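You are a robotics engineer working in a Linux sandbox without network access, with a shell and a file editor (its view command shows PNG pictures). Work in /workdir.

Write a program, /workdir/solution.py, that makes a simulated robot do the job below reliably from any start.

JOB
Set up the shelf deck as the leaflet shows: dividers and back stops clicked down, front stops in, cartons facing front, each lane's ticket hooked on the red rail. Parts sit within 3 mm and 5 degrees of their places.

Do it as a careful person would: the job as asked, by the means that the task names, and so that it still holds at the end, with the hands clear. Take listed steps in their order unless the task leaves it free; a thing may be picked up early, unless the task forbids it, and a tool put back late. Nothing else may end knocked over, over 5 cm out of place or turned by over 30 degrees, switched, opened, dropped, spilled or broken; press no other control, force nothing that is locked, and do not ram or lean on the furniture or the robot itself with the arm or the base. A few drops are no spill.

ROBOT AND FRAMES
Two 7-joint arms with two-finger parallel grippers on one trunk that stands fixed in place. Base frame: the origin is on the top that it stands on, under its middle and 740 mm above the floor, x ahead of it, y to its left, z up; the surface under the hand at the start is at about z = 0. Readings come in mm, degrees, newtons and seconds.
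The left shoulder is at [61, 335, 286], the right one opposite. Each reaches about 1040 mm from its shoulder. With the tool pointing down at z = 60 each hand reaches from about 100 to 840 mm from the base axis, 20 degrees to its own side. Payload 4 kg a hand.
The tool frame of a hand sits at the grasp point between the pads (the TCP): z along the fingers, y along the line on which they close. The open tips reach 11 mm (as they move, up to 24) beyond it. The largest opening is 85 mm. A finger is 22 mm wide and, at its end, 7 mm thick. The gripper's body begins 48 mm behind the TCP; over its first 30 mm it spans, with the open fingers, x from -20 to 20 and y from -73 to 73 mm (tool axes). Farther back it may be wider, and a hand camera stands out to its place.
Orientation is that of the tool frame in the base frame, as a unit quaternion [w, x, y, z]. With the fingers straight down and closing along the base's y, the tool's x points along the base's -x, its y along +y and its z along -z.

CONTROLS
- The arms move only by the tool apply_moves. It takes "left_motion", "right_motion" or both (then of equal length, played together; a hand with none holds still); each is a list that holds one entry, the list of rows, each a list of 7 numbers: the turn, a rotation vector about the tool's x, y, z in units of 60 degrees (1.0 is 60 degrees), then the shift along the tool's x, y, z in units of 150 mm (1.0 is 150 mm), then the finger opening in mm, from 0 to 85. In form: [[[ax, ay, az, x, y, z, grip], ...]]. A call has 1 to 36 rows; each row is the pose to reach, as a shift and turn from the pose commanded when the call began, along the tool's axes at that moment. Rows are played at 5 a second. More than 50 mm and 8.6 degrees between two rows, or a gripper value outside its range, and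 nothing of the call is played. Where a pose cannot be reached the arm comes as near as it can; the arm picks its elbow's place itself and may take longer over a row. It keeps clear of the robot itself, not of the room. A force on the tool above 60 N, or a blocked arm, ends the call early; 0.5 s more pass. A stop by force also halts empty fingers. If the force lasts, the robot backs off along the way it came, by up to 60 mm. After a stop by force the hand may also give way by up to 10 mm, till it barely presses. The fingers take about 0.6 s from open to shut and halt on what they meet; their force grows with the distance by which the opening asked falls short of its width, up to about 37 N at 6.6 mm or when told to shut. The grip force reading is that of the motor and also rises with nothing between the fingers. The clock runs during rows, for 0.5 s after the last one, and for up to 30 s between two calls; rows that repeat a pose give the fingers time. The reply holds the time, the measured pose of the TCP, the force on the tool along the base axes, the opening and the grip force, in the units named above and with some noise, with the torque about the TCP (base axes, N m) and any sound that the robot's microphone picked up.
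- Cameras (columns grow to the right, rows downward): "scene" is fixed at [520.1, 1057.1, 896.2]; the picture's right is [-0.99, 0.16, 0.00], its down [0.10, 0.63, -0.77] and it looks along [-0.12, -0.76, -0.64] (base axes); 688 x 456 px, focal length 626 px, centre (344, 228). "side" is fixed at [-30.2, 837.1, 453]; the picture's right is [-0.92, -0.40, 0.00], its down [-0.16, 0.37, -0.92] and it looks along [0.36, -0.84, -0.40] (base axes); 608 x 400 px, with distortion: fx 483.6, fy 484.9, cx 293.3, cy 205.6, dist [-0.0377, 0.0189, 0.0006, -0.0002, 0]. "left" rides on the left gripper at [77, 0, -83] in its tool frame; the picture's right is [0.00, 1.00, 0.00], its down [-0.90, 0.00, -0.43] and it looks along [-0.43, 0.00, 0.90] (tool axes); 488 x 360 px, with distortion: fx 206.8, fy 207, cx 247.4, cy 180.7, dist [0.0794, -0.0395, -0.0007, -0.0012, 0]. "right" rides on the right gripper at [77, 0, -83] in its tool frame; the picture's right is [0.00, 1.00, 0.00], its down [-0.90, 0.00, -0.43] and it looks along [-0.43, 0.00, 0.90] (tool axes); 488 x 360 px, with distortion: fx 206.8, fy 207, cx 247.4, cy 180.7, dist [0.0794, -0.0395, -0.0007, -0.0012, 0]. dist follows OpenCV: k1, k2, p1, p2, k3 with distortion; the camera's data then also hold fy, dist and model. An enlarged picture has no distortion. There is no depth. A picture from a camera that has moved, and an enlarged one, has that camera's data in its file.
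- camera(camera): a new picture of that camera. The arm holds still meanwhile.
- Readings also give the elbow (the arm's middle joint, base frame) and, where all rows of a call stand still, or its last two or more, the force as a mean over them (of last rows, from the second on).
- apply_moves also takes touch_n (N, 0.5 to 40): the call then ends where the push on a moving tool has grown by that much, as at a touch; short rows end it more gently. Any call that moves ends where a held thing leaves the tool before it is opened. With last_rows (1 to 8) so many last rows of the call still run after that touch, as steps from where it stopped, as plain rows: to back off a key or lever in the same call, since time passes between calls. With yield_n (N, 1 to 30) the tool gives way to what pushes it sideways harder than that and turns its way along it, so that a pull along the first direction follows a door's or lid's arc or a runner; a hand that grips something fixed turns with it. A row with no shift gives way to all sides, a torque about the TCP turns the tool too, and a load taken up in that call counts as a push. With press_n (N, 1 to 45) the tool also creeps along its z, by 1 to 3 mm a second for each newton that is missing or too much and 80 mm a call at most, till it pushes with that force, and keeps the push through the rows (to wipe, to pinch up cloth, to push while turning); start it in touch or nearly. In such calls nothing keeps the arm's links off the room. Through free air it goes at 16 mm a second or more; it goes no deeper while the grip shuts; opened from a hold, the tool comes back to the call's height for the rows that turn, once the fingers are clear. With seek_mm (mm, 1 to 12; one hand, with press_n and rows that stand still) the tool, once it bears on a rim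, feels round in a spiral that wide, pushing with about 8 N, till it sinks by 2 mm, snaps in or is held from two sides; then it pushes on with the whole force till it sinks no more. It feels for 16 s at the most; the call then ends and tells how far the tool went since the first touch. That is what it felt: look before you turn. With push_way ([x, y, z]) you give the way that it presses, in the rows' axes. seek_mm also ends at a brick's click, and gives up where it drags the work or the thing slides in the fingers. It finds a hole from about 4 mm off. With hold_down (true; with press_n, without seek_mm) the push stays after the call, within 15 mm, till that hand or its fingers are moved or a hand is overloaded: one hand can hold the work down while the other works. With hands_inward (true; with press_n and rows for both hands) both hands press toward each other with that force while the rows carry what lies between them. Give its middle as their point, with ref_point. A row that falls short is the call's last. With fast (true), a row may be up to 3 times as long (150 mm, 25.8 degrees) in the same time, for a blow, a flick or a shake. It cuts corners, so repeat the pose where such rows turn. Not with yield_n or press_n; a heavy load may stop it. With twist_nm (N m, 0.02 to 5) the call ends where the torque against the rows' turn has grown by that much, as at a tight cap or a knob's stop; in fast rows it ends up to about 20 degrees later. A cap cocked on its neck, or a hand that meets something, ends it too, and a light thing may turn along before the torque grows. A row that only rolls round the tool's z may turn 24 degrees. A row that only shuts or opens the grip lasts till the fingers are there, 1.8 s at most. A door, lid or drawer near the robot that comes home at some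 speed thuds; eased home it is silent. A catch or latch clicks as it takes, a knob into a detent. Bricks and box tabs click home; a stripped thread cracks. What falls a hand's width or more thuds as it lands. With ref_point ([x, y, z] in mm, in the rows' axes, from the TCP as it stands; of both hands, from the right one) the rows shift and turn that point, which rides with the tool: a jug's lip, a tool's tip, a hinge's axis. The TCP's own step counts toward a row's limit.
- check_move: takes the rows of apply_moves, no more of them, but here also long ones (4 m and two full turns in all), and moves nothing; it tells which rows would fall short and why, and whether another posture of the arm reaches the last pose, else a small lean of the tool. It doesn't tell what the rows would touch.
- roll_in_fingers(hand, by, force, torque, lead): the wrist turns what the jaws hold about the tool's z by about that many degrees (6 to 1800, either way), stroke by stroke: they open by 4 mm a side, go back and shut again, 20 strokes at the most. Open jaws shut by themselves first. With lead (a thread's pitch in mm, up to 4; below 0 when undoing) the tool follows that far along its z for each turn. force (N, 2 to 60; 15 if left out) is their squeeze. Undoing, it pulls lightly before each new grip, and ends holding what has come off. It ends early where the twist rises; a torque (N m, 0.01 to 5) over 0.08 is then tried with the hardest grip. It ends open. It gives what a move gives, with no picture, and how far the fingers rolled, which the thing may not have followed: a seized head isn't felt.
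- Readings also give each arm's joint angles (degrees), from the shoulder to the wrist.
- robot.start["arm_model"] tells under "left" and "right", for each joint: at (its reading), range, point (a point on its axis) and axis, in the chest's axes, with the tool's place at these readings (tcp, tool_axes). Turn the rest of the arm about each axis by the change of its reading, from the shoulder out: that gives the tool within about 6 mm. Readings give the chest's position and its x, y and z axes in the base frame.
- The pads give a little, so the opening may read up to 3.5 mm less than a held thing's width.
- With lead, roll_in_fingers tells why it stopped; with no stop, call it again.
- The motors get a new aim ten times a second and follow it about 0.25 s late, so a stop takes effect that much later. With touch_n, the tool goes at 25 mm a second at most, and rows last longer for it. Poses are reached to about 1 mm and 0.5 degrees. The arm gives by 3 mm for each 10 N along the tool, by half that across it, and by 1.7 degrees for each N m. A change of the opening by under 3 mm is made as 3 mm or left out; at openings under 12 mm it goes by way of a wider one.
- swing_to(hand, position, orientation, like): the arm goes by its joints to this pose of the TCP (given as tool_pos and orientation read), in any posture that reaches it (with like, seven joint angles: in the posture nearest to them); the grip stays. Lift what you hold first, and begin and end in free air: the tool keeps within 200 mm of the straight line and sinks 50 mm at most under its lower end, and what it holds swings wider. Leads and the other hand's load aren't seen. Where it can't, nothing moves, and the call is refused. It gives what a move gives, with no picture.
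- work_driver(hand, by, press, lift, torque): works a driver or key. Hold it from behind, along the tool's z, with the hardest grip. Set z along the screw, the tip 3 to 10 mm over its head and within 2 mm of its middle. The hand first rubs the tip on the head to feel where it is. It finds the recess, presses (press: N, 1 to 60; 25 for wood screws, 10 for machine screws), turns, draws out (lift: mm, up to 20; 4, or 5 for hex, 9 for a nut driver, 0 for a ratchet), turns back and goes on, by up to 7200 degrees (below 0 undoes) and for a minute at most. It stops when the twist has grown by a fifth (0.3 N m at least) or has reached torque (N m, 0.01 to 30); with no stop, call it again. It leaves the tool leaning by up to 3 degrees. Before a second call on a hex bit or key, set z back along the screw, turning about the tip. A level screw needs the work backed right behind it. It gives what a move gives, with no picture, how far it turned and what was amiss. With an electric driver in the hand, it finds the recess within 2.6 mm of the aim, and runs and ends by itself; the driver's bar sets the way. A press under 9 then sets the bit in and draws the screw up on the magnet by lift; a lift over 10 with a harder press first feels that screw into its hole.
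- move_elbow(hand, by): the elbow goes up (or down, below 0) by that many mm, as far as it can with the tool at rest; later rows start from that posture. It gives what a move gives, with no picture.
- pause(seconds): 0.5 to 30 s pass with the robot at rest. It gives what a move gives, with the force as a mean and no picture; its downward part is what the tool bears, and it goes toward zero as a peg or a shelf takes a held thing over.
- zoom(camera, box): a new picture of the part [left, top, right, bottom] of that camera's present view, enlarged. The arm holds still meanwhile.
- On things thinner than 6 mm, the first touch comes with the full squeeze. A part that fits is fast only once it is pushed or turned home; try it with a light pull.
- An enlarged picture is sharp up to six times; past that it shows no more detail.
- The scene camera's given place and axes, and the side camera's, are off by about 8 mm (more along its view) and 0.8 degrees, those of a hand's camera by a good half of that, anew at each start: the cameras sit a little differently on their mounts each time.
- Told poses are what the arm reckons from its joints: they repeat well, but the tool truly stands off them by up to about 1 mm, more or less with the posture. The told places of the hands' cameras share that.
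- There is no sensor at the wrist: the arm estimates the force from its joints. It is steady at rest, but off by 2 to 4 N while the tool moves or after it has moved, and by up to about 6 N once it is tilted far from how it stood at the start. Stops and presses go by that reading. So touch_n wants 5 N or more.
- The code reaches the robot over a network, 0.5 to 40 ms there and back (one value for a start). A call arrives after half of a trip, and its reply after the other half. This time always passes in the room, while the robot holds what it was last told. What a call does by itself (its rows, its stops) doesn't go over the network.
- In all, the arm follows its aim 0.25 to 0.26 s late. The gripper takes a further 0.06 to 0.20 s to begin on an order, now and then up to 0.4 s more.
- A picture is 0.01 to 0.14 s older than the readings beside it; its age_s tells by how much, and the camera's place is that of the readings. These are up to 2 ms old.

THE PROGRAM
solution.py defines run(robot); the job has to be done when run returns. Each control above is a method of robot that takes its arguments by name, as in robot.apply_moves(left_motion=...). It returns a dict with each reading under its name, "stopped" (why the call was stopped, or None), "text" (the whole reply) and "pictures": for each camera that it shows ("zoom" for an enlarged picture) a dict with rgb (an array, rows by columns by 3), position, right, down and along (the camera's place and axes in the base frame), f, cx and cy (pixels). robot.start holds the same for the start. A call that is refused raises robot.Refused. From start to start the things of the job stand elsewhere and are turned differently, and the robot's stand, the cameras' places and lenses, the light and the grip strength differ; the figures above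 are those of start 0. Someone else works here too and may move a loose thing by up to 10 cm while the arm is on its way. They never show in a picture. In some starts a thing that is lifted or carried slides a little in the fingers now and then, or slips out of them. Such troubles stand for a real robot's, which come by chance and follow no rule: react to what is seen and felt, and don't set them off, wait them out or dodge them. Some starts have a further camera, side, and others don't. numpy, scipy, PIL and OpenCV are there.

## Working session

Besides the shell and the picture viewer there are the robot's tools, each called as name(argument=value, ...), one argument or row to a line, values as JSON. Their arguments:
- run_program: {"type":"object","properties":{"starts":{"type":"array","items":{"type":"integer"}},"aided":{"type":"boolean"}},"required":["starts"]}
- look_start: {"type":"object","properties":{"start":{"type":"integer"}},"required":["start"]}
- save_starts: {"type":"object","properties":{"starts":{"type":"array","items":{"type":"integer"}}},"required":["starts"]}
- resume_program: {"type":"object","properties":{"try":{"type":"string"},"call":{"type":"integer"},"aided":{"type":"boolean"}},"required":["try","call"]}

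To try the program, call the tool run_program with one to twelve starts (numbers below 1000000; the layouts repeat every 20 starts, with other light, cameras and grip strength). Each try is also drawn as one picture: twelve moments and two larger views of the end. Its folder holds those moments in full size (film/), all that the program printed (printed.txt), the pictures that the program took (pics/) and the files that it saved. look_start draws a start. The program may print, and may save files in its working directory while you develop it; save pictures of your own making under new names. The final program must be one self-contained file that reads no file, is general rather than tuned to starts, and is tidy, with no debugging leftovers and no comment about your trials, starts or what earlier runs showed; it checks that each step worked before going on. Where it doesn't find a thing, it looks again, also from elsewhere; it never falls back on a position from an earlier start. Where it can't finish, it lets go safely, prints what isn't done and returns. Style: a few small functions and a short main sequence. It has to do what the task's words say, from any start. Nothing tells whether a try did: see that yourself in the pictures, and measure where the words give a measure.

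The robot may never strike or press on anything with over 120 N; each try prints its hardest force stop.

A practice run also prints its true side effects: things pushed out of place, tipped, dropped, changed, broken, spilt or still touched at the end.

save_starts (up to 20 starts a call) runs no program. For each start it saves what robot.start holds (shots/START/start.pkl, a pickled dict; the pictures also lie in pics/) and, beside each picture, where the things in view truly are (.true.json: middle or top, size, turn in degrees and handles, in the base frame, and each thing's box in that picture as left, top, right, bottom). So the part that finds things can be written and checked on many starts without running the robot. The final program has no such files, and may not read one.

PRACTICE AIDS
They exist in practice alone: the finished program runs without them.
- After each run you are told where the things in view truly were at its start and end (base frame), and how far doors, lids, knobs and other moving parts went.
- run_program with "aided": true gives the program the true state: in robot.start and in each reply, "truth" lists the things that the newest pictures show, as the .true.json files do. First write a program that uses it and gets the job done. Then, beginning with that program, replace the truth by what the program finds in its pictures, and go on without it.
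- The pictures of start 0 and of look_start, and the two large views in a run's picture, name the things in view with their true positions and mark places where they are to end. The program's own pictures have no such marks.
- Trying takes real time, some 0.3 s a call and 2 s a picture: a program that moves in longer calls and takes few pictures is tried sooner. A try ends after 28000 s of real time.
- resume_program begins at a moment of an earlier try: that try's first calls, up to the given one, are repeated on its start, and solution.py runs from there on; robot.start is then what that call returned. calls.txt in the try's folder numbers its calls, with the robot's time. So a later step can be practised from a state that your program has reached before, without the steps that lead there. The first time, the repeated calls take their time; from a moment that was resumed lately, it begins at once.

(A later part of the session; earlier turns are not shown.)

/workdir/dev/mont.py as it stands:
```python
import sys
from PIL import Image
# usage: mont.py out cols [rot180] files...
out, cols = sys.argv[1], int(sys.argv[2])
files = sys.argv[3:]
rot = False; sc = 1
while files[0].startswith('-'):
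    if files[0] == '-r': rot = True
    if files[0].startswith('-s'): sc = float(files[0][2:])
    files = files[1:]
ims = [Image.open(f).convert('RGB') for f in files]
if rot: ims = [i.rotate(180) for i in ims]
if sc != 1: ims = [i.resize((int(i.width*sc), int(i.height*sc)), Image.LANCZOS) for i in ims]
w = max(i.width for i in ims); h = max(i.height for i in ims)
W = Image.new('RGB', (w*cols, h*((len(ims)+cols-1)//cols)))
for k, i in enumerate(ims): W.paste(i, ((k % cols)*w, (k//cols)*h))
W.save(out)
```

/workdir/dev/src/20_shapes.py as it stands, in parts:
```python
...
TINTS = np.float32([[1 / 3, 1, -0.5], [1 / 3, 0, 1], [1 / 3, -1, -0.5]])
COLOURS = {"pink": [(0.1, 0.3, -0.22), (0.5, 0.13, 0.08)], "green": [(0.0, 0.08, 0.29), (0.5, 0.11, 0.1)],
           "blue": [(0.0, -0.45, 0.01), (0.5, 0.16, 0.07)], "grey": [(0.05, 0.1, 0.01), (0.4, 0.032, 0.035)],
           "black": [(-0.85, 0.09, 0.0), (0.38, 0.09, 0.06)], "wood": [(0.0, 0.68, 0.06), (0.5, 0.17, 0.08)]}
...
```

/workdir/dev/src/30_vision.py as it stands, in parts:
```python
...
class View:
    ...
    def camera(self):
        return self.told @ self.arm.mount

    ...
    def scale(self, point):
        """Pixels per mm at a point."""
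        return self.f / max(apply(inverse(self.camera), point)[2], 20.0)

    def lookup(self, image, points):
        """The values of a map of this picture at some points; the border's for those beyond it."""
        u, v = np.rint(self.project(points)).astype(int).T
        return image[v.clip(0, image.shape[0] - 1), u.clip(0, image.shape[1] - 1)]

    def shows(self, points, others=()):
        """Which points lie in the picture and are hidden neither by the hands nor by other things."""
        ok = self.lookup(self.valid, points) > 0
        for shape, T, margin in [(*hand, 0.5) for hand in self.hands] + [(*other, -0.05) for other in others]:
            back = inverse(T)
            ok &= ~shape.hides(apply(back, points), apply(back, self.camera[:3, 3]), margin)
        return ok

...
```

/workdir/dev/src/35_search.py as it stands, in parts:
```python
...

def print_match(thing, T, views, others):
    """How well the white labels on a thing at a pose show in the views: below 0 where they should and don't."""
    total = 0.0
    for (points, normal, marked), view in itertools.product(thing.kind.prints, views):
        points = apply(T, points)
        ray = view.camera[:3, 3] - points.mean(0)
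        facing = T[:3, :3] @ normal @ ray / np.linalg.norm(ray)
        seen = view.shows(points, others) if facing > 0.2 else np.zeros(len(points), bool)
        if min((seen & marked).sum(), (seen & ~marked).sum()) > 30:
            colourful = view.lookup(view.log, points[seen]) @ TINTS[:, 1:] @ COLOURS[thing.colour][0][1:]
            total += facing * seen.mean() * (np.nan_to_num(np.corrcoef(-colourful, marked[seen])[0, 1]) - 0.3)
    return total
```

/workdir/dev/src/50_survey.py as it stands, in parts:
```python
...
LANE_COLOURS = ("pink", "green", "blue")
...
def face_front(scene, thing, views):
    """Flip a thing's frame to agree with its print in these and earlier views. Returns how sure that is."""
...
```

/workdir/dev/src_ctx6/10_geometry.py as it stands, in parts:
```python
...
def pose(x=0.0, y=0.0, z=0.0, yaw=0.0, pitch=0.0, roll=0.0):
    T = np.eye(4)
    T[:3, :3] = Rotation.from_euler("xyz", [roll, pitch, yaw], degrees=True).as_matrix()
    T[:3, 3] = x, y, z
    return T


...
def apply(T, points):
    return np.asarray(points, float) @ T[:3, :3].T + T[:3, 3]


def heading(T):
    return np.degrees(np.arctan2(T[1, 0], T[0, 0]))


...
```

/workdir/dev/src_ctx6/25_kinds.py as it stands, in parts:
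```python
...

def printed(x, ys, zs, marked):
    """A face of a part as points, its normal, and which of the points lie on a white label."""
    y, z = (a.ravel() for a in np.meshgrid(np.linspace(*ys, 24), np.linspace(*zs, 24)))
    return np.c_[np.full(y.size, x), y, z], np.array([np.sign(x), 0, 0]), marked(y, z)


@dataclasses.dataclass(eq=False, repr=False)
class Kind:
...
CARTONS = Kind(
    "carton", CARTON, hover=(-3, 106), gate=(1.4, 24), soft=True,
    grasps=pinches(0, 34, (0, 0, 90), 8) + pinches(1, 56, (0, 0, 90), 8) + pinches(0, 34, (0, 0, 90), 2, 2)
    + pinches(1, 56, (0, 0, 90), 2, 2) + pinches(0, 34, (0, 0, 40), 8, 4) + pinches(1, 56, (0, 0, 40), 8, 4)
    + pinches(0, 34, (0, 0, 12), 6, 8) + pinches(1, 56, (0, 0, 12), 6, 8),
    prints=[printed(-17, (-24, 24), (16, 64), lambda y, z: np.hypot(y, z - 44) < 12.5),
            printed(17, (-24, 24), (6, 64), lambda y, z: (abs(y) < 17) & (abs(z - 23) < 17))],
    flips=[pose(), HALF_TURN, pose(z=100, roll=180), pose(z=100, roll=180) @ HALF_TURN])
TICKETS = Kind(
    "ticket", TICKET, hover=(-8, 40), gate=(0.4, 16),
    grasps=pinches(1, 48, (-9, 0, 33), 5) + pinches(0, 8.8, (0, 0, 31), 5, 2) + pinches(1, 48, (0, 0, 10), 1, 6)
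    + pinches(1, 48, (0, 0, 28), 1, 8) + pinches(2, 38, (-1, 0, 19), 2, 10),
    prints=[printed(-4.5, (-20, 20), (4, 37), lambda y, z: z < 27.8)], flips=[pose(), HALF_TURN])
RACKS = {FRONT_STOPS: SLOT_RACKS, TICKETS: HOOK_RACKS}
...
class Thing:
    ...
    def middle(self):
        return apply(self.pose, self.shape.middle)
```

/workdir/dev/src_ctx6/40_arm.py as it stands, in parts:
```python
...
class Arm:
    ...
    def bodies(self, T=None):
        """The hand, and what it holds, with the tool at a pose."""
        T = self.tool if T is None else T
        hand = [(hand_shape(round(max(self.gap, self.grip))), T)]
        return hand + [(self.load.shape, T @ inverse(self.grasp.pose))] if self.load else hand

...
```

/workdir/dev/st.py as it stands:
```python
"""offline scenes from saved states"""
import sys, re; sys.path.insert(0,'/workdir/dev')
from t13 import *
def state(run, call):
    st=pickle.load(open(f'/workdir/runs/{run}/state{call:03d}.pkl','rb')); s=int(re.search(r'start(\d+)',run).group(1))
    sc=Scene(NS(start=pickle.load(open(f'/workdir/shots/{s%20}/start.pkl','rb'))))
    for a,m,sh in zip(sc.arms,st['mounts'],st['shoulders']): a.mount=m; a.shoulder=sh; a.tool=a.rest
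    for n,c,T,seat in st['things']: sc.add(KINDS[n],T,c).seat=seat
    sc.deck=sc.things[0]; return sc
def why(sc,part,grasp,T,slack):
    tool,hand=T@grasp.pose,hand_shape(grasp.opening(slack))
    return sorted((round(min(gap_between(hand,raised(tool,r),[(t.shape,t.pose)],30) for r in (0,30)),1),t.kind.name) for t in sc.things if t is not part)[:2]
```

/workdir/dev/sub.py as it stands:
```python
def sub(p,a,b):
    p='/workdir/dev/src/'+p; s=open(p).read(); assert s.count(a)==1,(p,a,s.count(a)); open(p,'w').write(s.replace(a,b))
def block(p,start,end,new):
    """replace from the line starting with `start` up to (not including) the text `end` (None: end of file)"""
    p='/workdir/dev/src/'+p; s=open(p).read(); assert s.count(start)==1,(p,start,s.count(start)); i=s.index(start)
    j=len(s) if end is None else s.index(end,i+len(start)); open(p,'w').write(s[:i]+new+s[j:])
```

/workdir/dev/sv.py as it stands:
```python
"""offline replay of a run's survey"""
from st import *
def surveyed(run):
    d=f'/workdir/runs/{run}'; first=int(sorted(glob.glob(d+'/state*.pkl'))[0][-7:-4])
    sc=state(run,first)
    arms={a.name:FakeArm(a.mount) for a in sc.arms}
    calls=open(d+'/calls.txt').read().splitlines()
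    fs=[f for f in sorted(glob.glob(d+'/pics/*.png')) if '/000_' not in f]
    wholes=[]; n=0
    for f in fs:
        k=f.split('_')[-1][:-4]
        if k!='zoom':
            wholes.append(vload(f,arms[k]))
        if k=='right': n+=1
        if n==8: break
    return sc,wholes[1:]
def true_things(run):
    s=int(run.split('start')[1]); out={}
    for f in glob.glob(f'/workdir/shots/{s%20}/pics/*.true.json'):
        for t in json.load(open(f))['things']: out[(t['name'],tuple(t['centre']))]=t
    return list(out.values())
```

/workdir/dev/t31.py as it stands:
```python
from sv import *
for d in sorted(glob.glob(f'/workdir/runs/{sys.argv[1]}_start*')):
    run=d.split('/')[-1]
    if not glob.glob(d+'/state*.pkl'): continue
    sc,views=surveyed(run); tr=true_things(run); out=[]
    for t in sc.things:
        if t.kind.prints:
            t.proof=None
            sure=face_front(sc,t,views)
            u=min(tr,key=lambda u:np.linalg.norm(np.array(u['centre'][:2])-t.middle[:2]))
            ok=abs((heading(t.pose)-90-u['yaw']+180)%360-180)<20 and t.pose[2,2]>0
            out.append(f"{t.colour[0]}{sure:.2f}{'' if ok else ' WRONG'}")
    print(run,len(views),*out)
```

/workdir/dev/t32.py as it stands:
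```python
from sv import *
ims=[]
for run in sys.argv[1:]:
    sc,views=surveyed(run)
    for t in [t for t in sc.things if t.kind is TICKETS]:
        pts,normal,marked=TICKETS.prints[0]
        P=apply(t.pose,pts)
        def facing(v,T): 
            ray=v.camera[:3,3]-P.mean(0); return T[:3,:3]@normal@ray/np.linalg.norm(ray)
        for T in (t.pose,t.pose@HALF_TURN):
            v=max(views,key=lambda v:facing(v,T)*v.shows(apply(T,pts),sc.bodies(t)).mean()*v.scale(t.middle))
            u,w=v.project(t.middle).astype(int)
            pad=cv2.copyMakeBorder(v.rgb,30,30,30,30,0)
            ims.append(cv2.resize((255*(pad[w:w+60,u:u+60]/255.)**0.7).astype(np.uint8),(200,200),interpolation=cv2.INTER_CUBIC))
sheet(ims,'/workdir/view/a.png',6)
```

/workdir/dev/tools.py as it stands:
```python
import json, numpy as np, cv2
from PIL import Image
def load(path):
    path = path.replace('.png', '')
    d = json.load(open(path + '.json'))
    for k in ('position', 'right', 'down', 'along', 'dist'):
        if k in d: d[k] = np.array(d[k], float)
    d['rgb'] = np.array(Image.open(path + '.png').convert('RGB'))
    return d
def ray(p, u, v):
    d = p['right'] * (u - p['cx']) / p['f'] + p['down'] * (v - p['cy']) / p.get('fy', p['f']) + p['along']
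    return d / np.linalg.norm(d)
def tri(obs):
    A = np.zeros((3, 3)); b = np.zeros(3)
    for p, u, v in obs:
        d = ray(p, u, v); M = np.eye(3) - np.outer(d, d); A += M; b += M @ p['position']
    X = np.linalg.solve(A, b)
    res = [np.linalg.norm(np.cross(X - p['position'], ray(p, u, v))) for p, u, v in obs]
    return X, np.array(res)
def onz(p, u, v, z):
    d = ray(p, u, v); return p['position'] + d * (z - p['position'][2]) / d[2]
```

View /workdir/view/a.png

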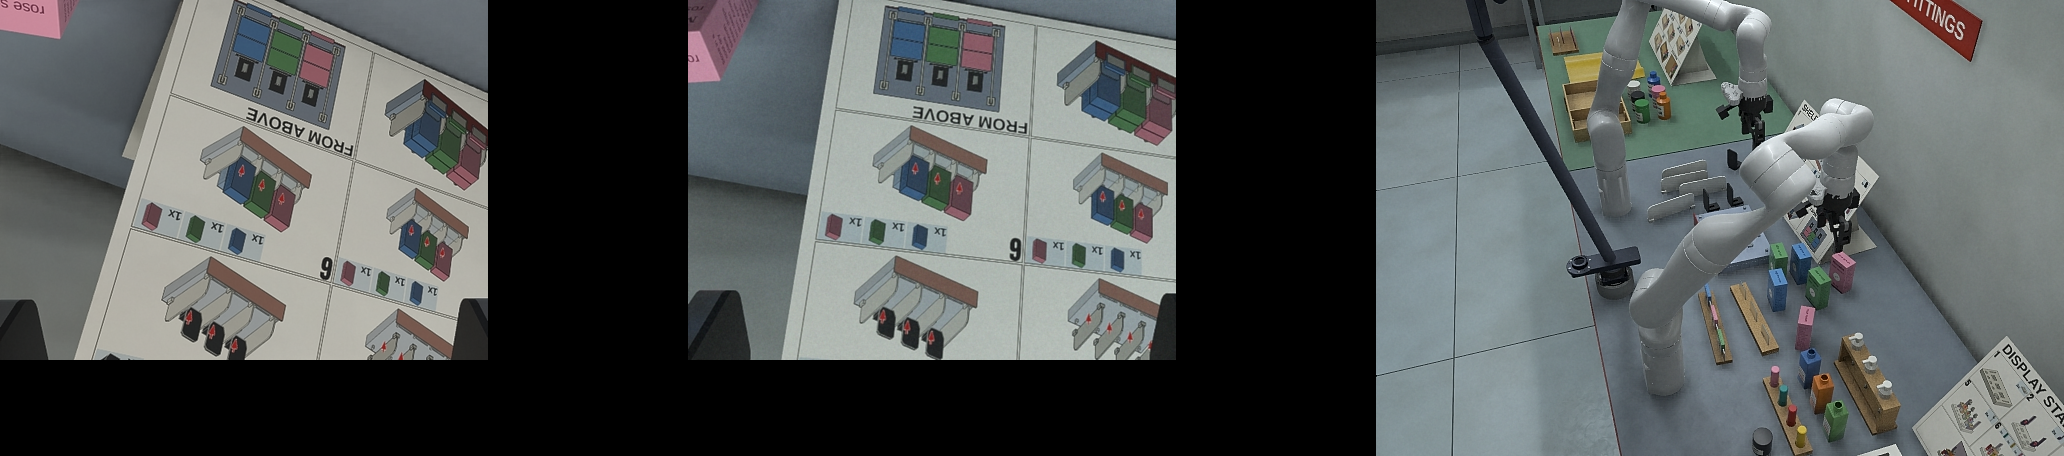

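```bash
cd /workdir/dev && python3 - <<'E'
from sv import *
for run in ('020_start20','020_start30','020_start39'):
    sc,views=surveyed(run); tr=true_things(run)
    for t in sc.things:
        if t.kind is TICKETS:
            u=min(tr,key=lambda u:np.linalg.norm(np.array(u['centre'][:2])-t.middle[:2]))
            old=heading(t.pose); t.proof=None; face_front(sc,t,views)
            print(run,t.colour,round(old),round(heading(t.pose)),t.proof,u['name'],u['yaw'],u['centre'],t.middle)
E
sed -i 's/v=max(views,key=lambda v:facing(v,T)\*v.shows/v=max(views,key=lambda v:(2+facing(v,T))**3*v.shows/' t32.py; python3 t32.py 020_start20 020_start37 020_start25 020_start39
```

```text
020_start20 pink -14 166 [0.38 0.35] price ticket -103.0 [199.0, -210.0, 39.0] [ 198.01 -209.41   39.  ]
020_start20 green -13 167 [0.72 0.35] price ticket -103.0 [181.0, -286.0, 39.0] [ 180.16 -285.49   39.  ]
020_start20 blue 166 166 [0.83 0.35] price ticket -103.0 [217.0, -134.0, 39.0] [ 215.87 -133.4    39.  ]
020_start30 pink -161 -161 [0.48 0.35] price ticket -71.0 [187.0, -224.0, 39.0] [ 188.11 -223.79   39.  ]
020_start30 green -161 -161 [0.89 0.35] price ticket -71.0 [212.0, -298.0, 39.0] [ 213.05 -297.8    39.  ]
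020_start30 blue -162 -162 [0.89 0.35] price ticket -71.0 [162.0, -150.0, 39.0] [ 163.1  -149.87   39.  ]
020_start39 pink -3 -3 [0.35 0.29] price ticket -92.0 [225.0, -230.0, 39.0] [ 225.67 -229.48   39.  ]
020_start39 green 178 178 [0.81 0.35] price ticket -92.0 [222.0, -308.0, 39.0] [ 222.88 -306.54   39.  ]
020_start39 blue 177 177 [1.07 0.35] price ticket -92.0 [228.0, -152.0, 39.0] [ 228.88 -150.56   39.  ]
```

View /workdir/view/a.png

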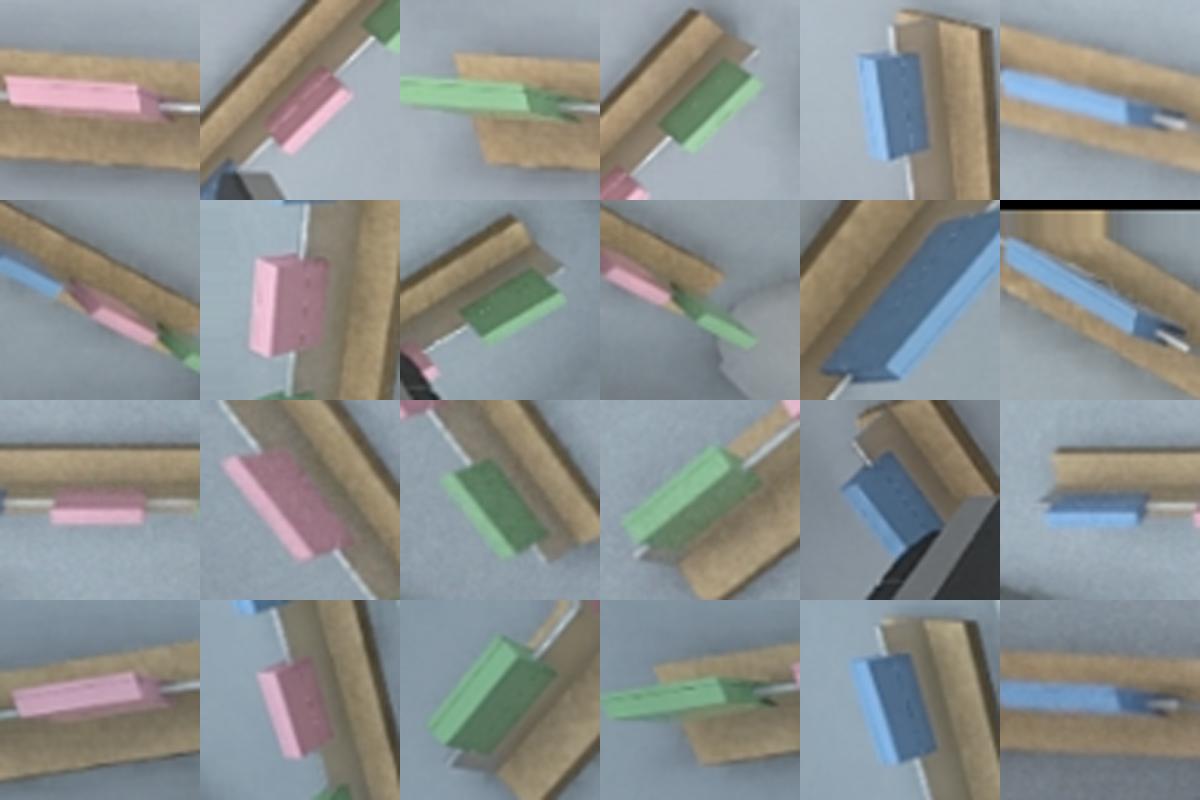

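```bash
cd /workdir/dev && grep -n "prints=\[printed(-4.5" -A1 src_ctx5/25_kinds.py src_ctx4/25_kinds.py; cat > t33.py <<'E'
from sv import *
rows=[]
TK=printed(-4.5, (-20, 20), (14, 37), lambda y, z: z < 27.8)
for d in sorted(glob.glob(f'/workdir/runs/020_start*')+glob.glob(f'/workdir/runs/017_start*')):
    run=d.split('/')[-1]
    if not glob.glob(d+'/state*.pkl'): continue
    try: sc,views=surveyed(run)
    except Exception as e: print(run,e); continue
    tr=true_things(run)
    for t in sc.things:
        if t.kind.prints:
            u=min(tr,key=lambda u:np.linalg.norm(np.array(u['centre'][:2])-t.middle[:2]))
            T0=min((t.pose@f for f in t.kind.flips),key=lambda T:abs((heading(T)-90-u['yaw']+180)%360-180)-100*T[2,2])
            others=sc.bodies(t); col=np.array(COLOURS[t.colour][0][1:])
            for k,f in enumerate(t.kind.flips):
                T=T0@f
                for j,(points,normal,marked) in enumerate(t.kind.prints if t.kind is CARTONS else [TK]):
                    for view in views:
                        P=apply(T,points); ray=view.camera[:3,3]-P.mean(0); facing=T[:3,:3]@normal@ray/np.linalg.norm(ray)
                        if facing<0.2: continue
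                        seen=view.shows(P,others)
                        if min((seen&marked).sum(),(seen&~marked).sum())<=30: continue
                        c=view.lookup(view.log,P[seen])@TINTS[:,1:]@col/(col@col); m=marked[seen]
                        rows.append((run,t.kind.name,t.colour,k,j,facing,seen.mean(),np.corrcoef(-c,m)[0,1],c[~m].mean()-c[m].mean(),view.scale(P.mean(0))))
pickle.dump(rows,open('/workdir/view/prints.pkl','wb'))
for kind in('carton','ticket'):
  for col in LANE_COLOURS:
    for k in range(4 if kind=='carton' else 2):
      for j in range(2 if kind=='carton' else 1):
        r=np.array([x[5:] for x in rows if x[1:5]==(kind,col,k,j)])
        if len(r): print(kind,col,'flip',k,'face',j,len(r),'corr',np.percentile(r[:,2],[2,10,50,90,98]),'contrast',np.percentile(r[:,3],[2,10,50,90,98]))
E
python3 t33.py
```

```text
src_ctx5/25_kinds.py:68:    prints=[printed(-4.5, (-23, 23), (1, 37), lambda y, z: (abs(y) < 20) & (abs(z - 19) < 12))],
src_ctx5/25_kinds.py-69-    flips=[pose(), HALF_TURN])
--
src_ctx4/25_kinds.py:67:    prints=[printed(-4.5, (-23, 23), (1, 37), lambda y, z: (abs(y) < 20) & (abs(z - 19) < 12))],
src_ctx4/25_kinds.py-68-    flips=[pose(), HALF_TURN])
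carton pink flip 0 face 0 142 corr [0.46 0.63 0.83 0.91 0.93] contrast [0.18 0.27 0.44 0.58 0.61]
carton pink flip 0 face 1 10 corr [0.43 0.45 0.69 0.79 0.84] contrast [0.24 0.24 0.29 0.51 0.54]
carton pink flip 1 face 0 9 corr [-0.33 -0.31 -0.11  0.01  0.03] contrast [-0.22 -0.2  -0.07  0.    0.01]
carton pink flip 1 face 1 156 corr [-0.19 -0.09  0.04  0.22  0.38] contrast [-0.09 -0.04  0.02  0.09  0.18]
carton pink flip 2 face 0 145 corr [0.15 0.23 0.36 0.47 0.54] contrast [0.09 0.12 0.22 0.28 0.32]
carton pink flip 2 face 1 9 corr [-0.5  -0.41 -0.32 -0.19 -0.16] contrast [-0.19 -0.15 -0.1  -0.06 -0.05]
carton pink flip 3 face 0 8 corr [-0.23 -0.22 -0.14  0.1   0.17] contrast [-0.11 -0.1  -0.05  0.02  0.05]
carton pink flip 3 face 1 137 corr [-0.59 -0.51 -0.43 -0.34 -0.13] contrast [-0.38 -0.31 -0.21 -0.13 -0.06]
carton green flip 0 face 0 154 corr [0.45 0.63 0.82 0.88 0.9 ] contrast [0.16 0.26 0.44 0.62 0.69]
carton green flip 0 face 1 26 corr [0.46 0.59 0.76 0.83 0.85] contrast [0.15 0.19 0.31 0.44 0.5 ]
carton green flip 1 face 0 24 corr [-0.18 -0.13 -0.08  0.03  0.08] contrast [-0.09 -0.07 -0.04  0.01  0.04]
carton green flip 1 face 1 157 corr [-0.12 -0.05  0.08  0.25  0.38] contrast [-0.06 -0.02  0.04  0.11  0.21]
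carton green flip 2 face 0 160 corr [0.14 0.24 0.37 0.48 0.53] contrast [0.06 0.1  0.22 0.3  0.4 ]
carton green flip 2 face 1 27 corr [-0.51 -0.47 -0.33 -0.22 -0.19] contrast [-0.2  -0.14 -0.09 -0.06 -0.05]
carton green flip 3 face 0 27 corr [-0.24 -0.18 -0.06  0.11  0.17] contrast [-0.08 -0.05 -0.02  0.02  0.05]
carton green flip 3 face 1 161 corr [-0.57 -0.49 -0.38 -0.28 -0.14] contrast [-0.34 -0.29 -0.18 -0.1  -0.05]
carton blue flip 0 face 0 119 corr [0.67 0.75 0.86 0.91 0.95] contrast [0.33 0.44 0.83 1.04 1.17]
carton blue flip 0 face 1 32 corr [0.64 0.76 0.82 0.85 0.86] contrast [0.31 0.35 0.52 0.66 0.75]
carton blue flip 1 face 0 29 corr [-0.37 -0.1  -0.05 -0.    0.02] contrast [-0.22 -0.07 -0.04 -0.    0.01]
carton blue flip 1 face 1 135 corr [-0.33 -0.13  0.05  0.22  0.31] contrast [-0.16 -0.06  0.03  0.11  0.13]
carton blue flip 2 face 0 123 corr [0.1  0.24 0.37 0.46 0.53] contrast [0.08 0.18 0.34 0.45 0.5 ]
carton blue flip 2 face 1 29 corr [-0.55 -0.44 -0.34 -0.24 -0.15] contrast [-0.3  -0.24 -0.11 -0.08 -0.04]
carton blue flip 3 face 0 29 corr [-0.2  -0.13 -0.08  0.04  0.13] contrast [-0.12 -0.06 -0.03  0.01  0.04]
carton blue flip 3 face 1 131 corr [-0.52 -0.44 -0.37 -0.2   0.06] contrast [-0.49 -0.41 -0.25 -0.12  0.03]
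ticket pink flip 1 face 0 124 corr [-0.49 -0.33 -0.03  0.3   0.55] contrast [-0.1  -0.04 -0.    0.03  0.06]
ticket green flip 1 face 0 131 corr [0.13 0.3  0.48 0.66 0.73] contrast [0.03 0.05 0.08 0.12 0.16]
ticket blue flip 1 face 0 131 corr [0.35 0.48 0.62 0.75 0.78] contrast [0.09 0.15 0.28 0.45 0.52]
```

```bash
cd /workdir/dev && cat > t33.py <<'E'
from sv import *
rows=[]
TK=printed(-4.5, (-20, 20), (10, 37), lambda y, z: z < 27.8)
for d in sorted(glob.glob(f'/workdir/runs/020_start*')+glob.glob(f'/workdir/runs/017_start*')):
    run=d.split('/')[-1]
    if not glob.glob(d+'/state*.pkl'): continue
    try: sc,views=surveyed(run)
    except Exception as e: print(run,e); continue
    tr=true_things(run)
    for t in sc.things:
        if t.kind.prints:
            u=min(tr,key=lambda u:np.linalg.norm(np.array(u['centre'][:2])-t.middle[:2]))
            T0=min((t.pose@f for f in t.kind.flips),key=lambda T:abs((heading(T)-90-u['yaw']+180)%360-180)-100*T[2,2])
            others=sc.bodies(t)
            for k,f in enumerate(t.kind.flips):
                T=T0@f
                for j,(points,normal,marked) in enumerate(t.kind.prints if t.kind is CARTONS else [TK]):
                    for view in views:
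                        P=apply(T,points); ray=view.camera[:3,3]-P.mean(0); facing=T[:3,:3]@normal@ray/np.linalg.norm(ray)
                        if facing<0.2: continue
                        seen=view.shows(P,others)
                        if min((seen&marked).sum(),(seen&~marked).sum())<=30: continue
                        rows.append((run,t.kind.name,t.colour,k,j,facing,seen.mean(),view.lookup(view.log,P[seen]),marked[seen]))
pickle.dump(rows,open('/workdir/view/prints.pkl','wb'))
E
python3 t33.py; cat > t34.py <<'E'
from dbg import *
rows=pickle.load(open('/workdir/view/prints.pkl','rb'))
for col in LANE_COLOURS:
    print(col,'label minus ground',np.median([x[7][x[8]].mean(0)-x[7][~x[8]].mean(0) for x in rows if x[1:5]==('carton',col,0,0)],axis=0),
      'ticket back',np.median([x[7][x[8]].mean(0)-x[7][~x[8]].mean(0) for x in rows if x[1:4]==('ticket',col,1)],axis=0))
for a in (0,0.3,0.6,1):
  print('alpha',a)
  for kind in('carton','ticket'):
    for col in LANE_COLOURS:
      c=np.array(COLOURS[col][0][1:]); w=TINTS@np.r_[a,-c/np.linalg.norm(c)]; out=[]
      for k in range(4 if kind=='carton' else 2):
        r=[np.corrcoef(x[7]@w,x[8])[0,1] for x in rows if x[1:4]==(kind,col,k)]
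        if r: out.append(f'{k}:{np.percentile(r,[3,50,97])}')
      print('  ',kind,col,*out)
E
python3 t34.py
```

```text
pink label minus ground [0.13 0.31 0.23] ticket back [-0.15 -0.1  -0.18]
green label minus ground [0.46 0.27 0.4 ] ticket back [-0.01 -0.13 -0.1 ]
blue label minus ground [0.55 0.36 0.17] ticket back [ 0.01 -0.12 -0.21]
alpha 0
   carton pink 0:[0.46 0.81 0.93] 1:[-0.28  0.03  0.35] 2:[-0.31  0.36  0.52] 3:[-0.54 -0.42 -0.03]
   carton green 0:[0.47 0.81 0.9 ] 1:[-0.13  0.06  0.37] 2:[-0.42  0.35  0.53] 3:[-0.55 -0.37  0.06]
   carton blue 0:[0.68 0.85 0.93] 1:[-0.26  0.02  0.25] 2:[-0.39  0.34  0.5 ] 3:[-0.48 -0.35  0.07]
   ticket pink 1:[-0.25  0.19  0.5 ]
   ticket green 1:[0.31 0.46 0.67]
   ticket blue 1:[0.36 0.53 0.72]
alpha 0.3
   carton pink 0:[0.52 0.86 0.93] 1:[-0.28 -0.09  0.2 ] 2:[-0.34  0.37  0.55] 3:[-0.56 -0.45 -0.17]
   carton green 0:[0.47 0.86 0.92] 1:[-0.24 -0.07  0.21] 2:[-0.46  0.37  0.54] 3:[-0.55 -0.41  0.04]
   carton blue 0:[0.7  0.87 0.94] 1:[-0.31 -0.03  0.18] 2:[-0.41  0.35  0.5 ] 3:[-0.5  -0.37  0.01]
   ticket pink 1:[-0.76 -0.5   0.02]
   ticket green 1:[-0.11  0.23  0.4 ]
   ticket blue 1:[0.31 0.47 0.68]
alpha 0.6
   carton pink 0:[0.43 0.86 0.92] 1:[-0.36 -0.15  0.13] 2:[-0.35  0.38  0.56] 3:[-0.58 -0.46 -0.19]
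   carton green 0:[0.33 0.86 0.92] 1:[-0.3  -0.12  0.19] 2:[-0.5   0.38  0.55] 3:[-0.55 -0.42 -0.01]
   carton blue 0:[0.68 0.87 0.94] 1:[-0.32 -0.07  0.12] 2:[-0.43  0.35  0.51] 3:[-0.53 -0.38  0.02]
   ticket pink 1:[-0.79 -0.62 -0.27]
   ticket green 1:[-0.41 -0.02  0.29]
   ticket blue 1:[0.21 0.4  0.63]
alpha 1
   carton pink 0:[0.25 0.85 0.91] 1:[-0.39 -0.18  0.14] 2:[-0.31  0.38  0.58] 3:[-0.59 -0.46 -0.19]
   carton green 0:[0.3  0.85 0.92] 1:[-0.32 -0.16  0.18] 2:[-0.49  0.39  0.55] 3:[-0.55 -0.42 -0.03]
   carton blue 0:[0.66 0.87 0.94] 1:[-0.34 -0.11  0.1 ] 2:[-0.45  0.35  0.51] 3:[-0.54 -0.39  0.01]
   ticket pink 1:[-0.79 -0.66 -0.47]
   ticket green 1:[-0.53 -0.22  0.18]
   ticket blue 1:[-0.04  0.3   0.54]
```

```bash
cd /workdir/dev && cat > t34.py <<'E'
from dbg import *
rows=pickle.load(open('/workdir/view/prints.pkl','rb'))
def f_b(x): return np.corrcoef(x[7].mean(1),x[8])[0,1]
def f_min(x): return min(np.corrcoef(c,x[8])[0,1] for c in x[7].T)
def f_med(x): return np.median([np.corrcoef(c,x[8])[0,1] for c in x[7].T])
def f_weak(x): return np.corrcoef(x[7].min(1),x[8])[0,1]
def f_both(x):
    c=np.array(COLOURS[x[2]][0][1:]); return min(np.corrcoef(-x[7]@TINTS[:,1:]@c,x[8])[0,1], f_b(x)+0.3)
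for f in (f_b,f_weak,f_both):
  print(f.__name__)
  for kind in('carton','ticket'):
    for col in LANE_COLOURS:
      out=[]
      for k in range(4 if kind=='carton' else 2):
        r=[f(x) for x in rows if x[1:4]==(kind,col,k)]
        if r: out.append(f'{k}:{np.percentile(r,[3,10,50,90,97])}')
      print('  ',kind,col,*out)
E
python3 t34.py
```

```text
f_b
   carton pink 0:[-0.4   0.57  0.77  0.83  0.86] 1:[-0.43 -0.36 -0.24  0.03  0.18] 2:[-0.09  0.27  0.4   0.52  0.59] 3:[-0.61 -0.55 -0.47 -0.23 -0.13]
   carton green 0:[-0.1   0.39  0.83  0.88  0.9 ] 1:[-0.37 -0.33 -0.22  0.09  0.21] 2:[-0.47 -0.28  0.4   0.51  0.56] 3:[-0.56 -0.5  -0.43 -0.17 -0.04]
   carton blue 0:[0.   0.26 0.79 0.88 0.9 ] 1:[-0.39 -0.34 -0.21  0.19  0.27] 2:[-0.47 -0.28  0.36  0.49  0.53] 3:[-0.58 -0.51 -0.41 -0.17  0.03]
   ticket pink 1:[-0.8  -0.75 -0.67 -0.57 -0.46]
   ticket green 1:[-0.74 -0.7  -0.56 -0.35 -0.18]
   ticket blue 1:[-0.77 -0.75 -0.65 -0.39 -0.24]
f_weak
   carton pink 0:[-0.19  0.63  0.82  0.87  0.89] 1:[-0.41 -0.32 -0.2   0.05  0.19] 2:[-0.19  0.29  0.41  0.52  0.59] 3:[-0.61 -0.54 -0.47 -0.28 -0.19]
   carton green 0:[0.06 0.58 0.85 0.89 0.91] 1:[-0.34 -0.29 -0.19  0.07  0.18] 2:[-0.5  -0.29  0.4   0.5   0.56] 3:[-0.55 -0.5  -0.41 -0.17 -0.05]
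   carton blue 0:[0.5  0.68 0.85 0.91 0.93] 1:[-0.37 -0.3  -0.14  0.12  0.18] 2:[-0.47 -0.39  0.36  0.47  0.52] 3:[-0.58 -0.49 -0.4  -0.13  0.03]
   ticket pink 1:[-0.79 -0.73 -0.64 -0.5  -0.41]
   ticket green 1:[-0.76 -0.71 -0.53 -0.1   0.19]
   ticket blue 1:[-0.42 -0.27  0.03  0.23  0.32]
f_both
   carton pink 0:[-0.1   0.46  0.81  0.91  0.93] 1:[-0.28 -0.13 -0.02  0.08  0.17] 2:[-0.31  0.18  0.36  0.47  0.52] 3:[-0.54 -0.51 -0.42 -0.28 -0.09]
   carton green 0:[0.2  0.5  0.81 0.88 0.9 ] 1:[-0.14 -0.09  0.01  0.13  0.26] 2:[-0.44 -0.27  0.35  0.47  0.52] 3:[-0.55 -0.48 -0.37 -0.09  0.03]
   carton blue 0:[0.3  0.56 0.85 0.91 0.93] 1:[-0.26 -0.13 -0.01  0.09  0.16] 2:[-0.39 -0.34  0.34  0.45  0.5 ] 3:[-0.48 -0.43 -0.35 -0.06  0.02]
   ticket pink 1:[-0.51 -0.45 -0.37 -0.27 -0.18]
   ticket green 1:[-0.44 -0.4  -0.26 -0.05  0.12]
   ticket blue 1:[-0.47 -0.45 -0.35 -0.09  0.06]
```

```bash
cd /workdir && python3 dev/mont.py view/a.png 2 $(ls runs/017_start{1,13,15}/s*holdticket.jpg | head -6); grep -h "print ticket" runs/017_start{1,13,15}/log.txt | cut -c1-150
```

```text
 272 c70  119.2    print ticket pink [130.8 -68.0 20.0 1.41 0.00 0.00] 0 [0.35 -1.24]
 272 c70  119.2    print ticket green [132.5 -146.2 20.0 1.22 0.00 0.00] 0 [0.35 -0.54]
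 272 c70  119.2    print ticket blue [128.9 10.0 20.0 1.02 0.00 0.00] 0 [0.35 -0.79]
 273 c76  123.1    print ticket pink [215.3 -216.0 20.0 -5.0 0.00 0.00] 0 [0.35 -0.19]
 273 c76  123.1    print ticket green [209.8 -293.2 20.0 -4.5 0.00 0.00] 0 [0.35 0.03]
 276 c79  125.8    print ticket green [209.8 -293.2 20.0 -4.5 0.00 0.00] 0 [0.35 -0.08]
 276 c79  125.8    print ticket blue [221.4 -137.3 20.0 -4.5 0.00 0.00] 0 [0.35 -0.38]
1833 c1193 1388.1    print ticket blue [114.1 -139.7 4.3 0.00 -90.0 -28.4] 1 [0.00 -2.71]
1870 c1210 1426.6    print ticket blue [394.6 9.3 240.7 90.2 -24.5 -0.58] 0 [0.00 -2.95]
1901 c1225 1451.3    print ticket blue [258.5 7.1 61.7 0.38 0.23 -0.07] 0 [0.00 -2.94]
1923 c1235 1464.4    print ticket blue [260.0 6.0 59.1 0.08 1.59 -0.12] 0 [0.00 -2.93]
1973 c1245 1489.7    print ticket blue [261.8 4.9 64.3 -0.00 0.13 -0.32] 0 [0.00 -2.92]
 266 c71  117.9    print ticket pink [136.4 13.9 20.0 -20.8 0.00 0.00] 0 [0.35 -1.61]
 267 c71  117.9    print ticket green [100.1 -53.3 20.0 -30.5 0.00 0.00] 0 [0.34 0.14]
 275 c83  122.7    print ticket green [100.1 -53.3 20.0 -30.5 0.00 0.00] 0 [0.44 0.14]
 281 c86  129.3    print ticket green [100.1 -53.3 20.0 -30.5 0.00 0.00] 0 [0.44 0.13]
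 284 c89  132.5    print ticket green [100.1 -53.3 20.0 -30.5 0.00 0.00] 0 [0.44 0.12]
 284 c89  132.5    print ticket blue [181.3 79.3 20.0 -31.8 0.00 0.00] 0 [0.34 -1.05]
1536 c870 1115.1    print ticket pink [155.5 36.4 20.0 -31.8 0.00 0.00] 0 [0.34 -0.07]
1574 c887 1151.9    print ticket pink [391.8 -22.7 233.9 89.6 49.9 -0.55] 0 [0.57 -0.07]ls: cannot access 'runs/017_start1/s*holdticket.jpg': No such file or directory
```

View /workdir/view/a.png

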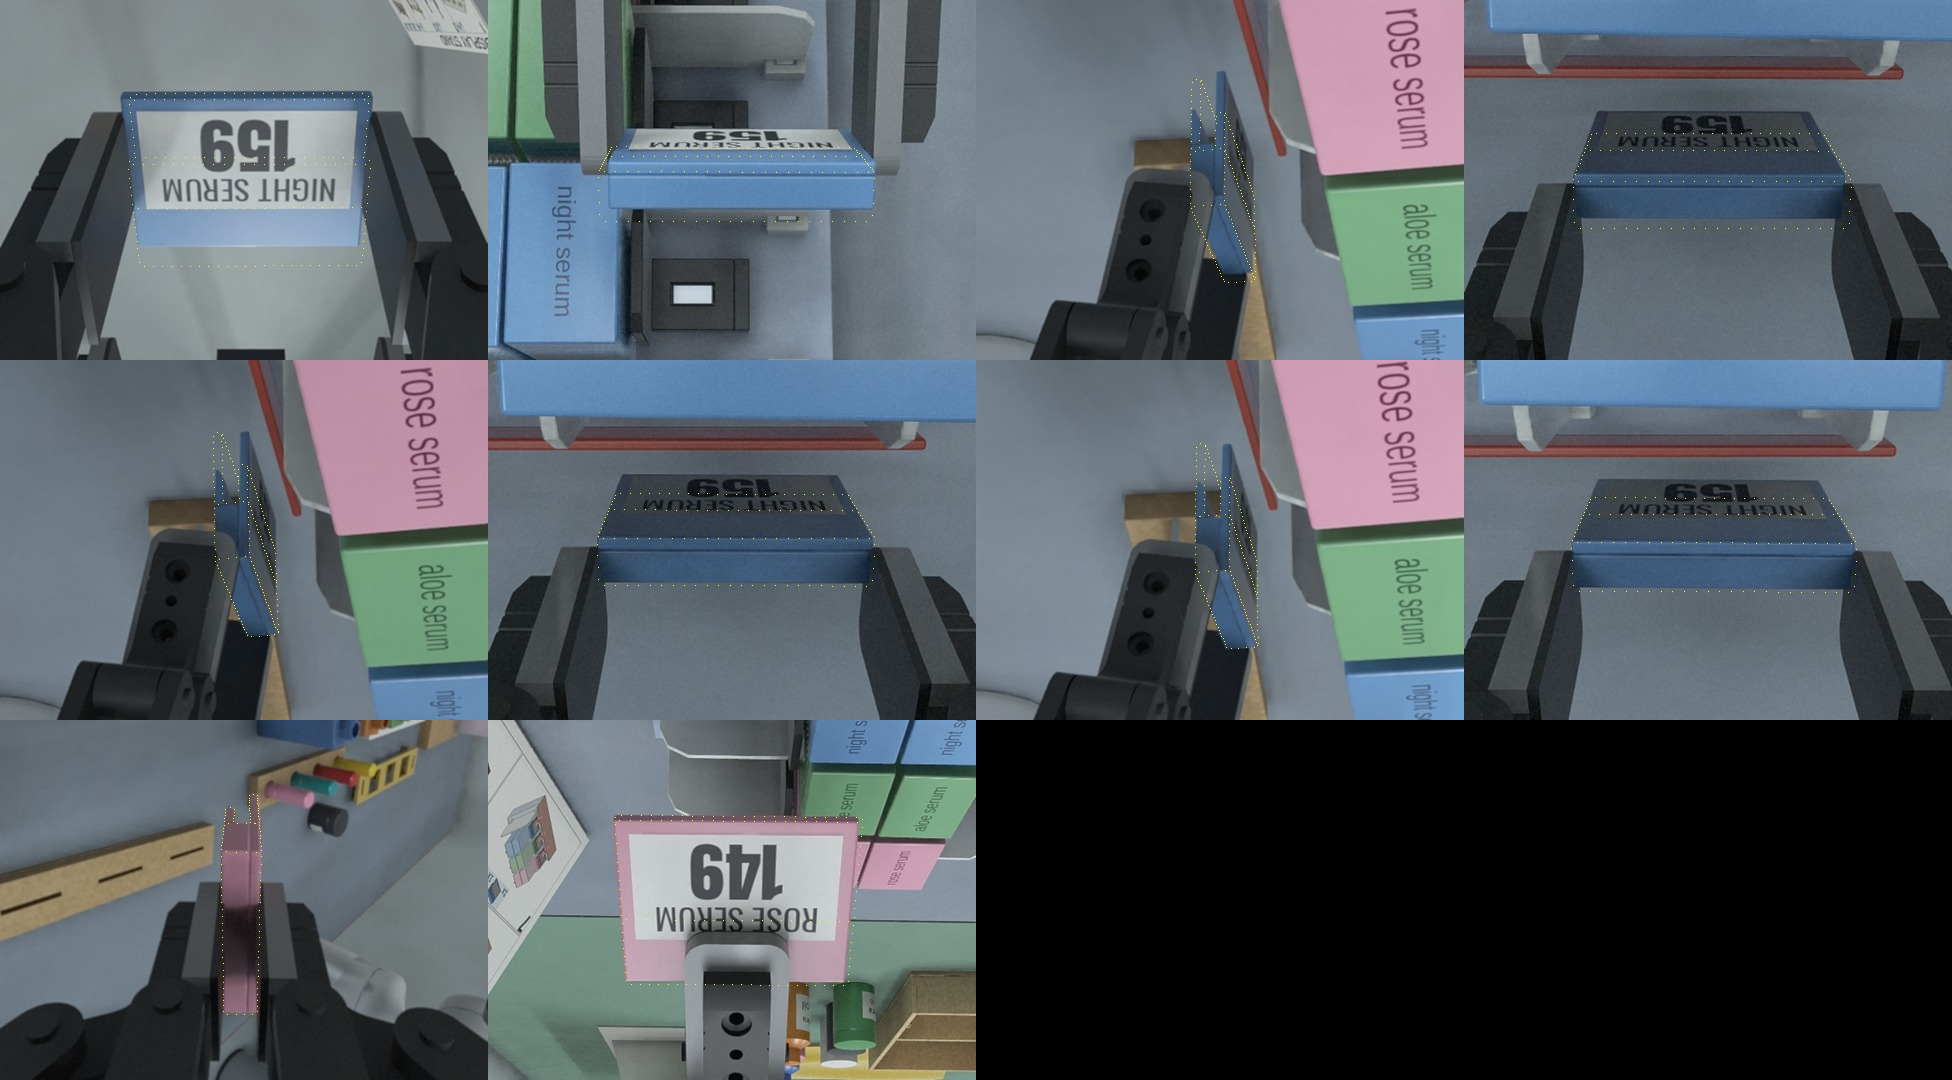

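```bash
cd /workdir && python3 - <<'E'
import sys; sys.path.insert(0,'dev')
from sub import *
block('35_search.py','def print_match(',None,'''def print_match(thing, T, views, others):
    """How well the white labels on a thing at a pose show in the views: below 0 where they should and don't."""
    total = 0.0
    for (points, normal, marked, contrast), view in itertools.product(thing.kind.prints, views):
        points = apply(T, points)
        ray = view.camera[:3, 3] - points.mean(0)
        facing = T[:3, :3] @ normal @ ray / np.linalg.norm(ray)
        seen = view.shows(points, others) if facing > 0.2 else np.zeros(len(points), bool)
        if min((seen & marked).sum(), (seen & ~marked).sum()) > 30:
            fading = np.subtract(COLOURS["grey"][0], COLOURS[thing.colour][0])[1:]
            pale = view.lookup(view.log, points) @ TINTS @ np.r_[0.6, fading / (fading @ fading)]
            step = pale[seen & marked].mean() - pale[seen & ~marked].mean()
            total += facing * seen.mean() * (min(step / contrast, step / 2.2 / (pale[seen].std() + 0.01)) - 0.3)
    return total
''')
block('25_kinds.py','def printed(','@dataclasses','''def printed(x, ys, zs, contrast, marked):
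    """A face of a part as points, its normal, which of the points lie on a white label, and how plain that should be."""
    y, z = (a.ravel() for a in np.meshgrid(np.linspace(*ys, 24), np.linspace(*zs, 24)))
    return np.c_[np.full(y.size, x), y, z], np.array([np.sign(x), 0, 0]), marked(y, z), contrast


''')
sub('25_kinds.py','(16, 64), lambda','(16, 64), 0.5, lambda')
sub('25_kinds.py','(6, 64), lambda','(6, 64), 0.5, lambda')
sub('25_kinds.py','(4, 37), lambda','(16, 37), 1.2, lambda')
E
cd dev; python3 t31.py 020; python3 t31.py 017 2>&1 | tail -12
```

```text
020_start20 14 p1.37 p1.52 g1.25 g1.32 b0.40 b1.55 p1.07 g0.54 b0.43
020_start23 14 p1.69 p0.98 g1.82 g1.02 b2.17 b1.07 p1.59 g0.95 b0.80
020_start24 14 p1.63 p0.39 g0.83 g0.35 b1.19 b0.75 p1.06 g0.43 b0.50
020_start25 14 p1.40 p0.34 g2.01 g0.55 b0.32 b1.64 p1.62 g1.04 b0.71
020_start26 14 p1.74 p1.30 g0.83 g1.77 b1.26 b1.73 p1.70 g0.99 b0.63
020_start30 14 p1.53 p0.42 g0.87 g1.65 b2.14 b1.25 p1.84 g0.79 b0.63
020_start32 14 p0.25 p1.38 g0.79 g0.72 b0.33 b1.01 p1.36 g0.44 b0.50
020_start34 14 p1.76 p0.48 g1.15 g1.15 b0.53 b0.81 p2.01 g0.59 b0.62
020_start37 14 p0.89 p0.34 g0.62 g1.90 b0.73 b1.36 p0.94 g0.53 b0.79
020_start38 14 p1.17 p0.72 g0.73 g1.14 b0.67 b2.92 p1.71 g0.86 b1.07
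020_start39 14 p0.58 p1.61 g0.72 g1.77 b0.52 b1.11 p0.97 g0.59 b0.52
017_start0 14 p1.28 p1.58 g1.39 g1.31 b0.33 b1.41 p0.88 g0.52 b0.40
017_start1 14 p0.53 p1.76 g0.26 g1.27 b0.32 b1.01 p2.03 g0.72 b0.61
017_start10 14 p1.31 p0.38 g1.03 g1.59 b1.10 b1.75 p2.20 g0.82 b0.75
017_start13 14 p1.02 p1.23 g0.91 g1.29 b0.20 b0.80 p1.05 g0.57 b0.49
017_start14 14 p2.30 p0.45 g1.18 g1.14 b0.55 b0.76 p1.66 g0.72 b0.62
017_start15 14 p0.61 p0.76 g0.68 g1.34 b1.43 b0.52 p1.61 g0.41 b0.89
017_start16 14 p0.92 p0.83 g1.71 g1.34 b0.86 b0.32 p2.87 g0.75 b0.66
017_start17 14 p0.90 p0.33 g0.54 g2.13 b0.77 b1.04 p0.82 g0.50 b0.72
017_start18 14 p1.52 p0.77 g0.63 g1.49 b0.71 b3.09 p1.53 g0.94 b1.00
017_start19 14 p0.58 p1.86 g0.75 g2.07 b0.33 b1.42 p1.12 g0.58 b0.55
017_start5 14 p1.42 p0.38 g2.00 g0.56 b0.33 b1.68 p1.72 g1.05 b0.75
017_start6 14 p1.75 p1.46 g0.90 g1.79 b1.36 b1.70 p1.94 g1.01 b0.80
```

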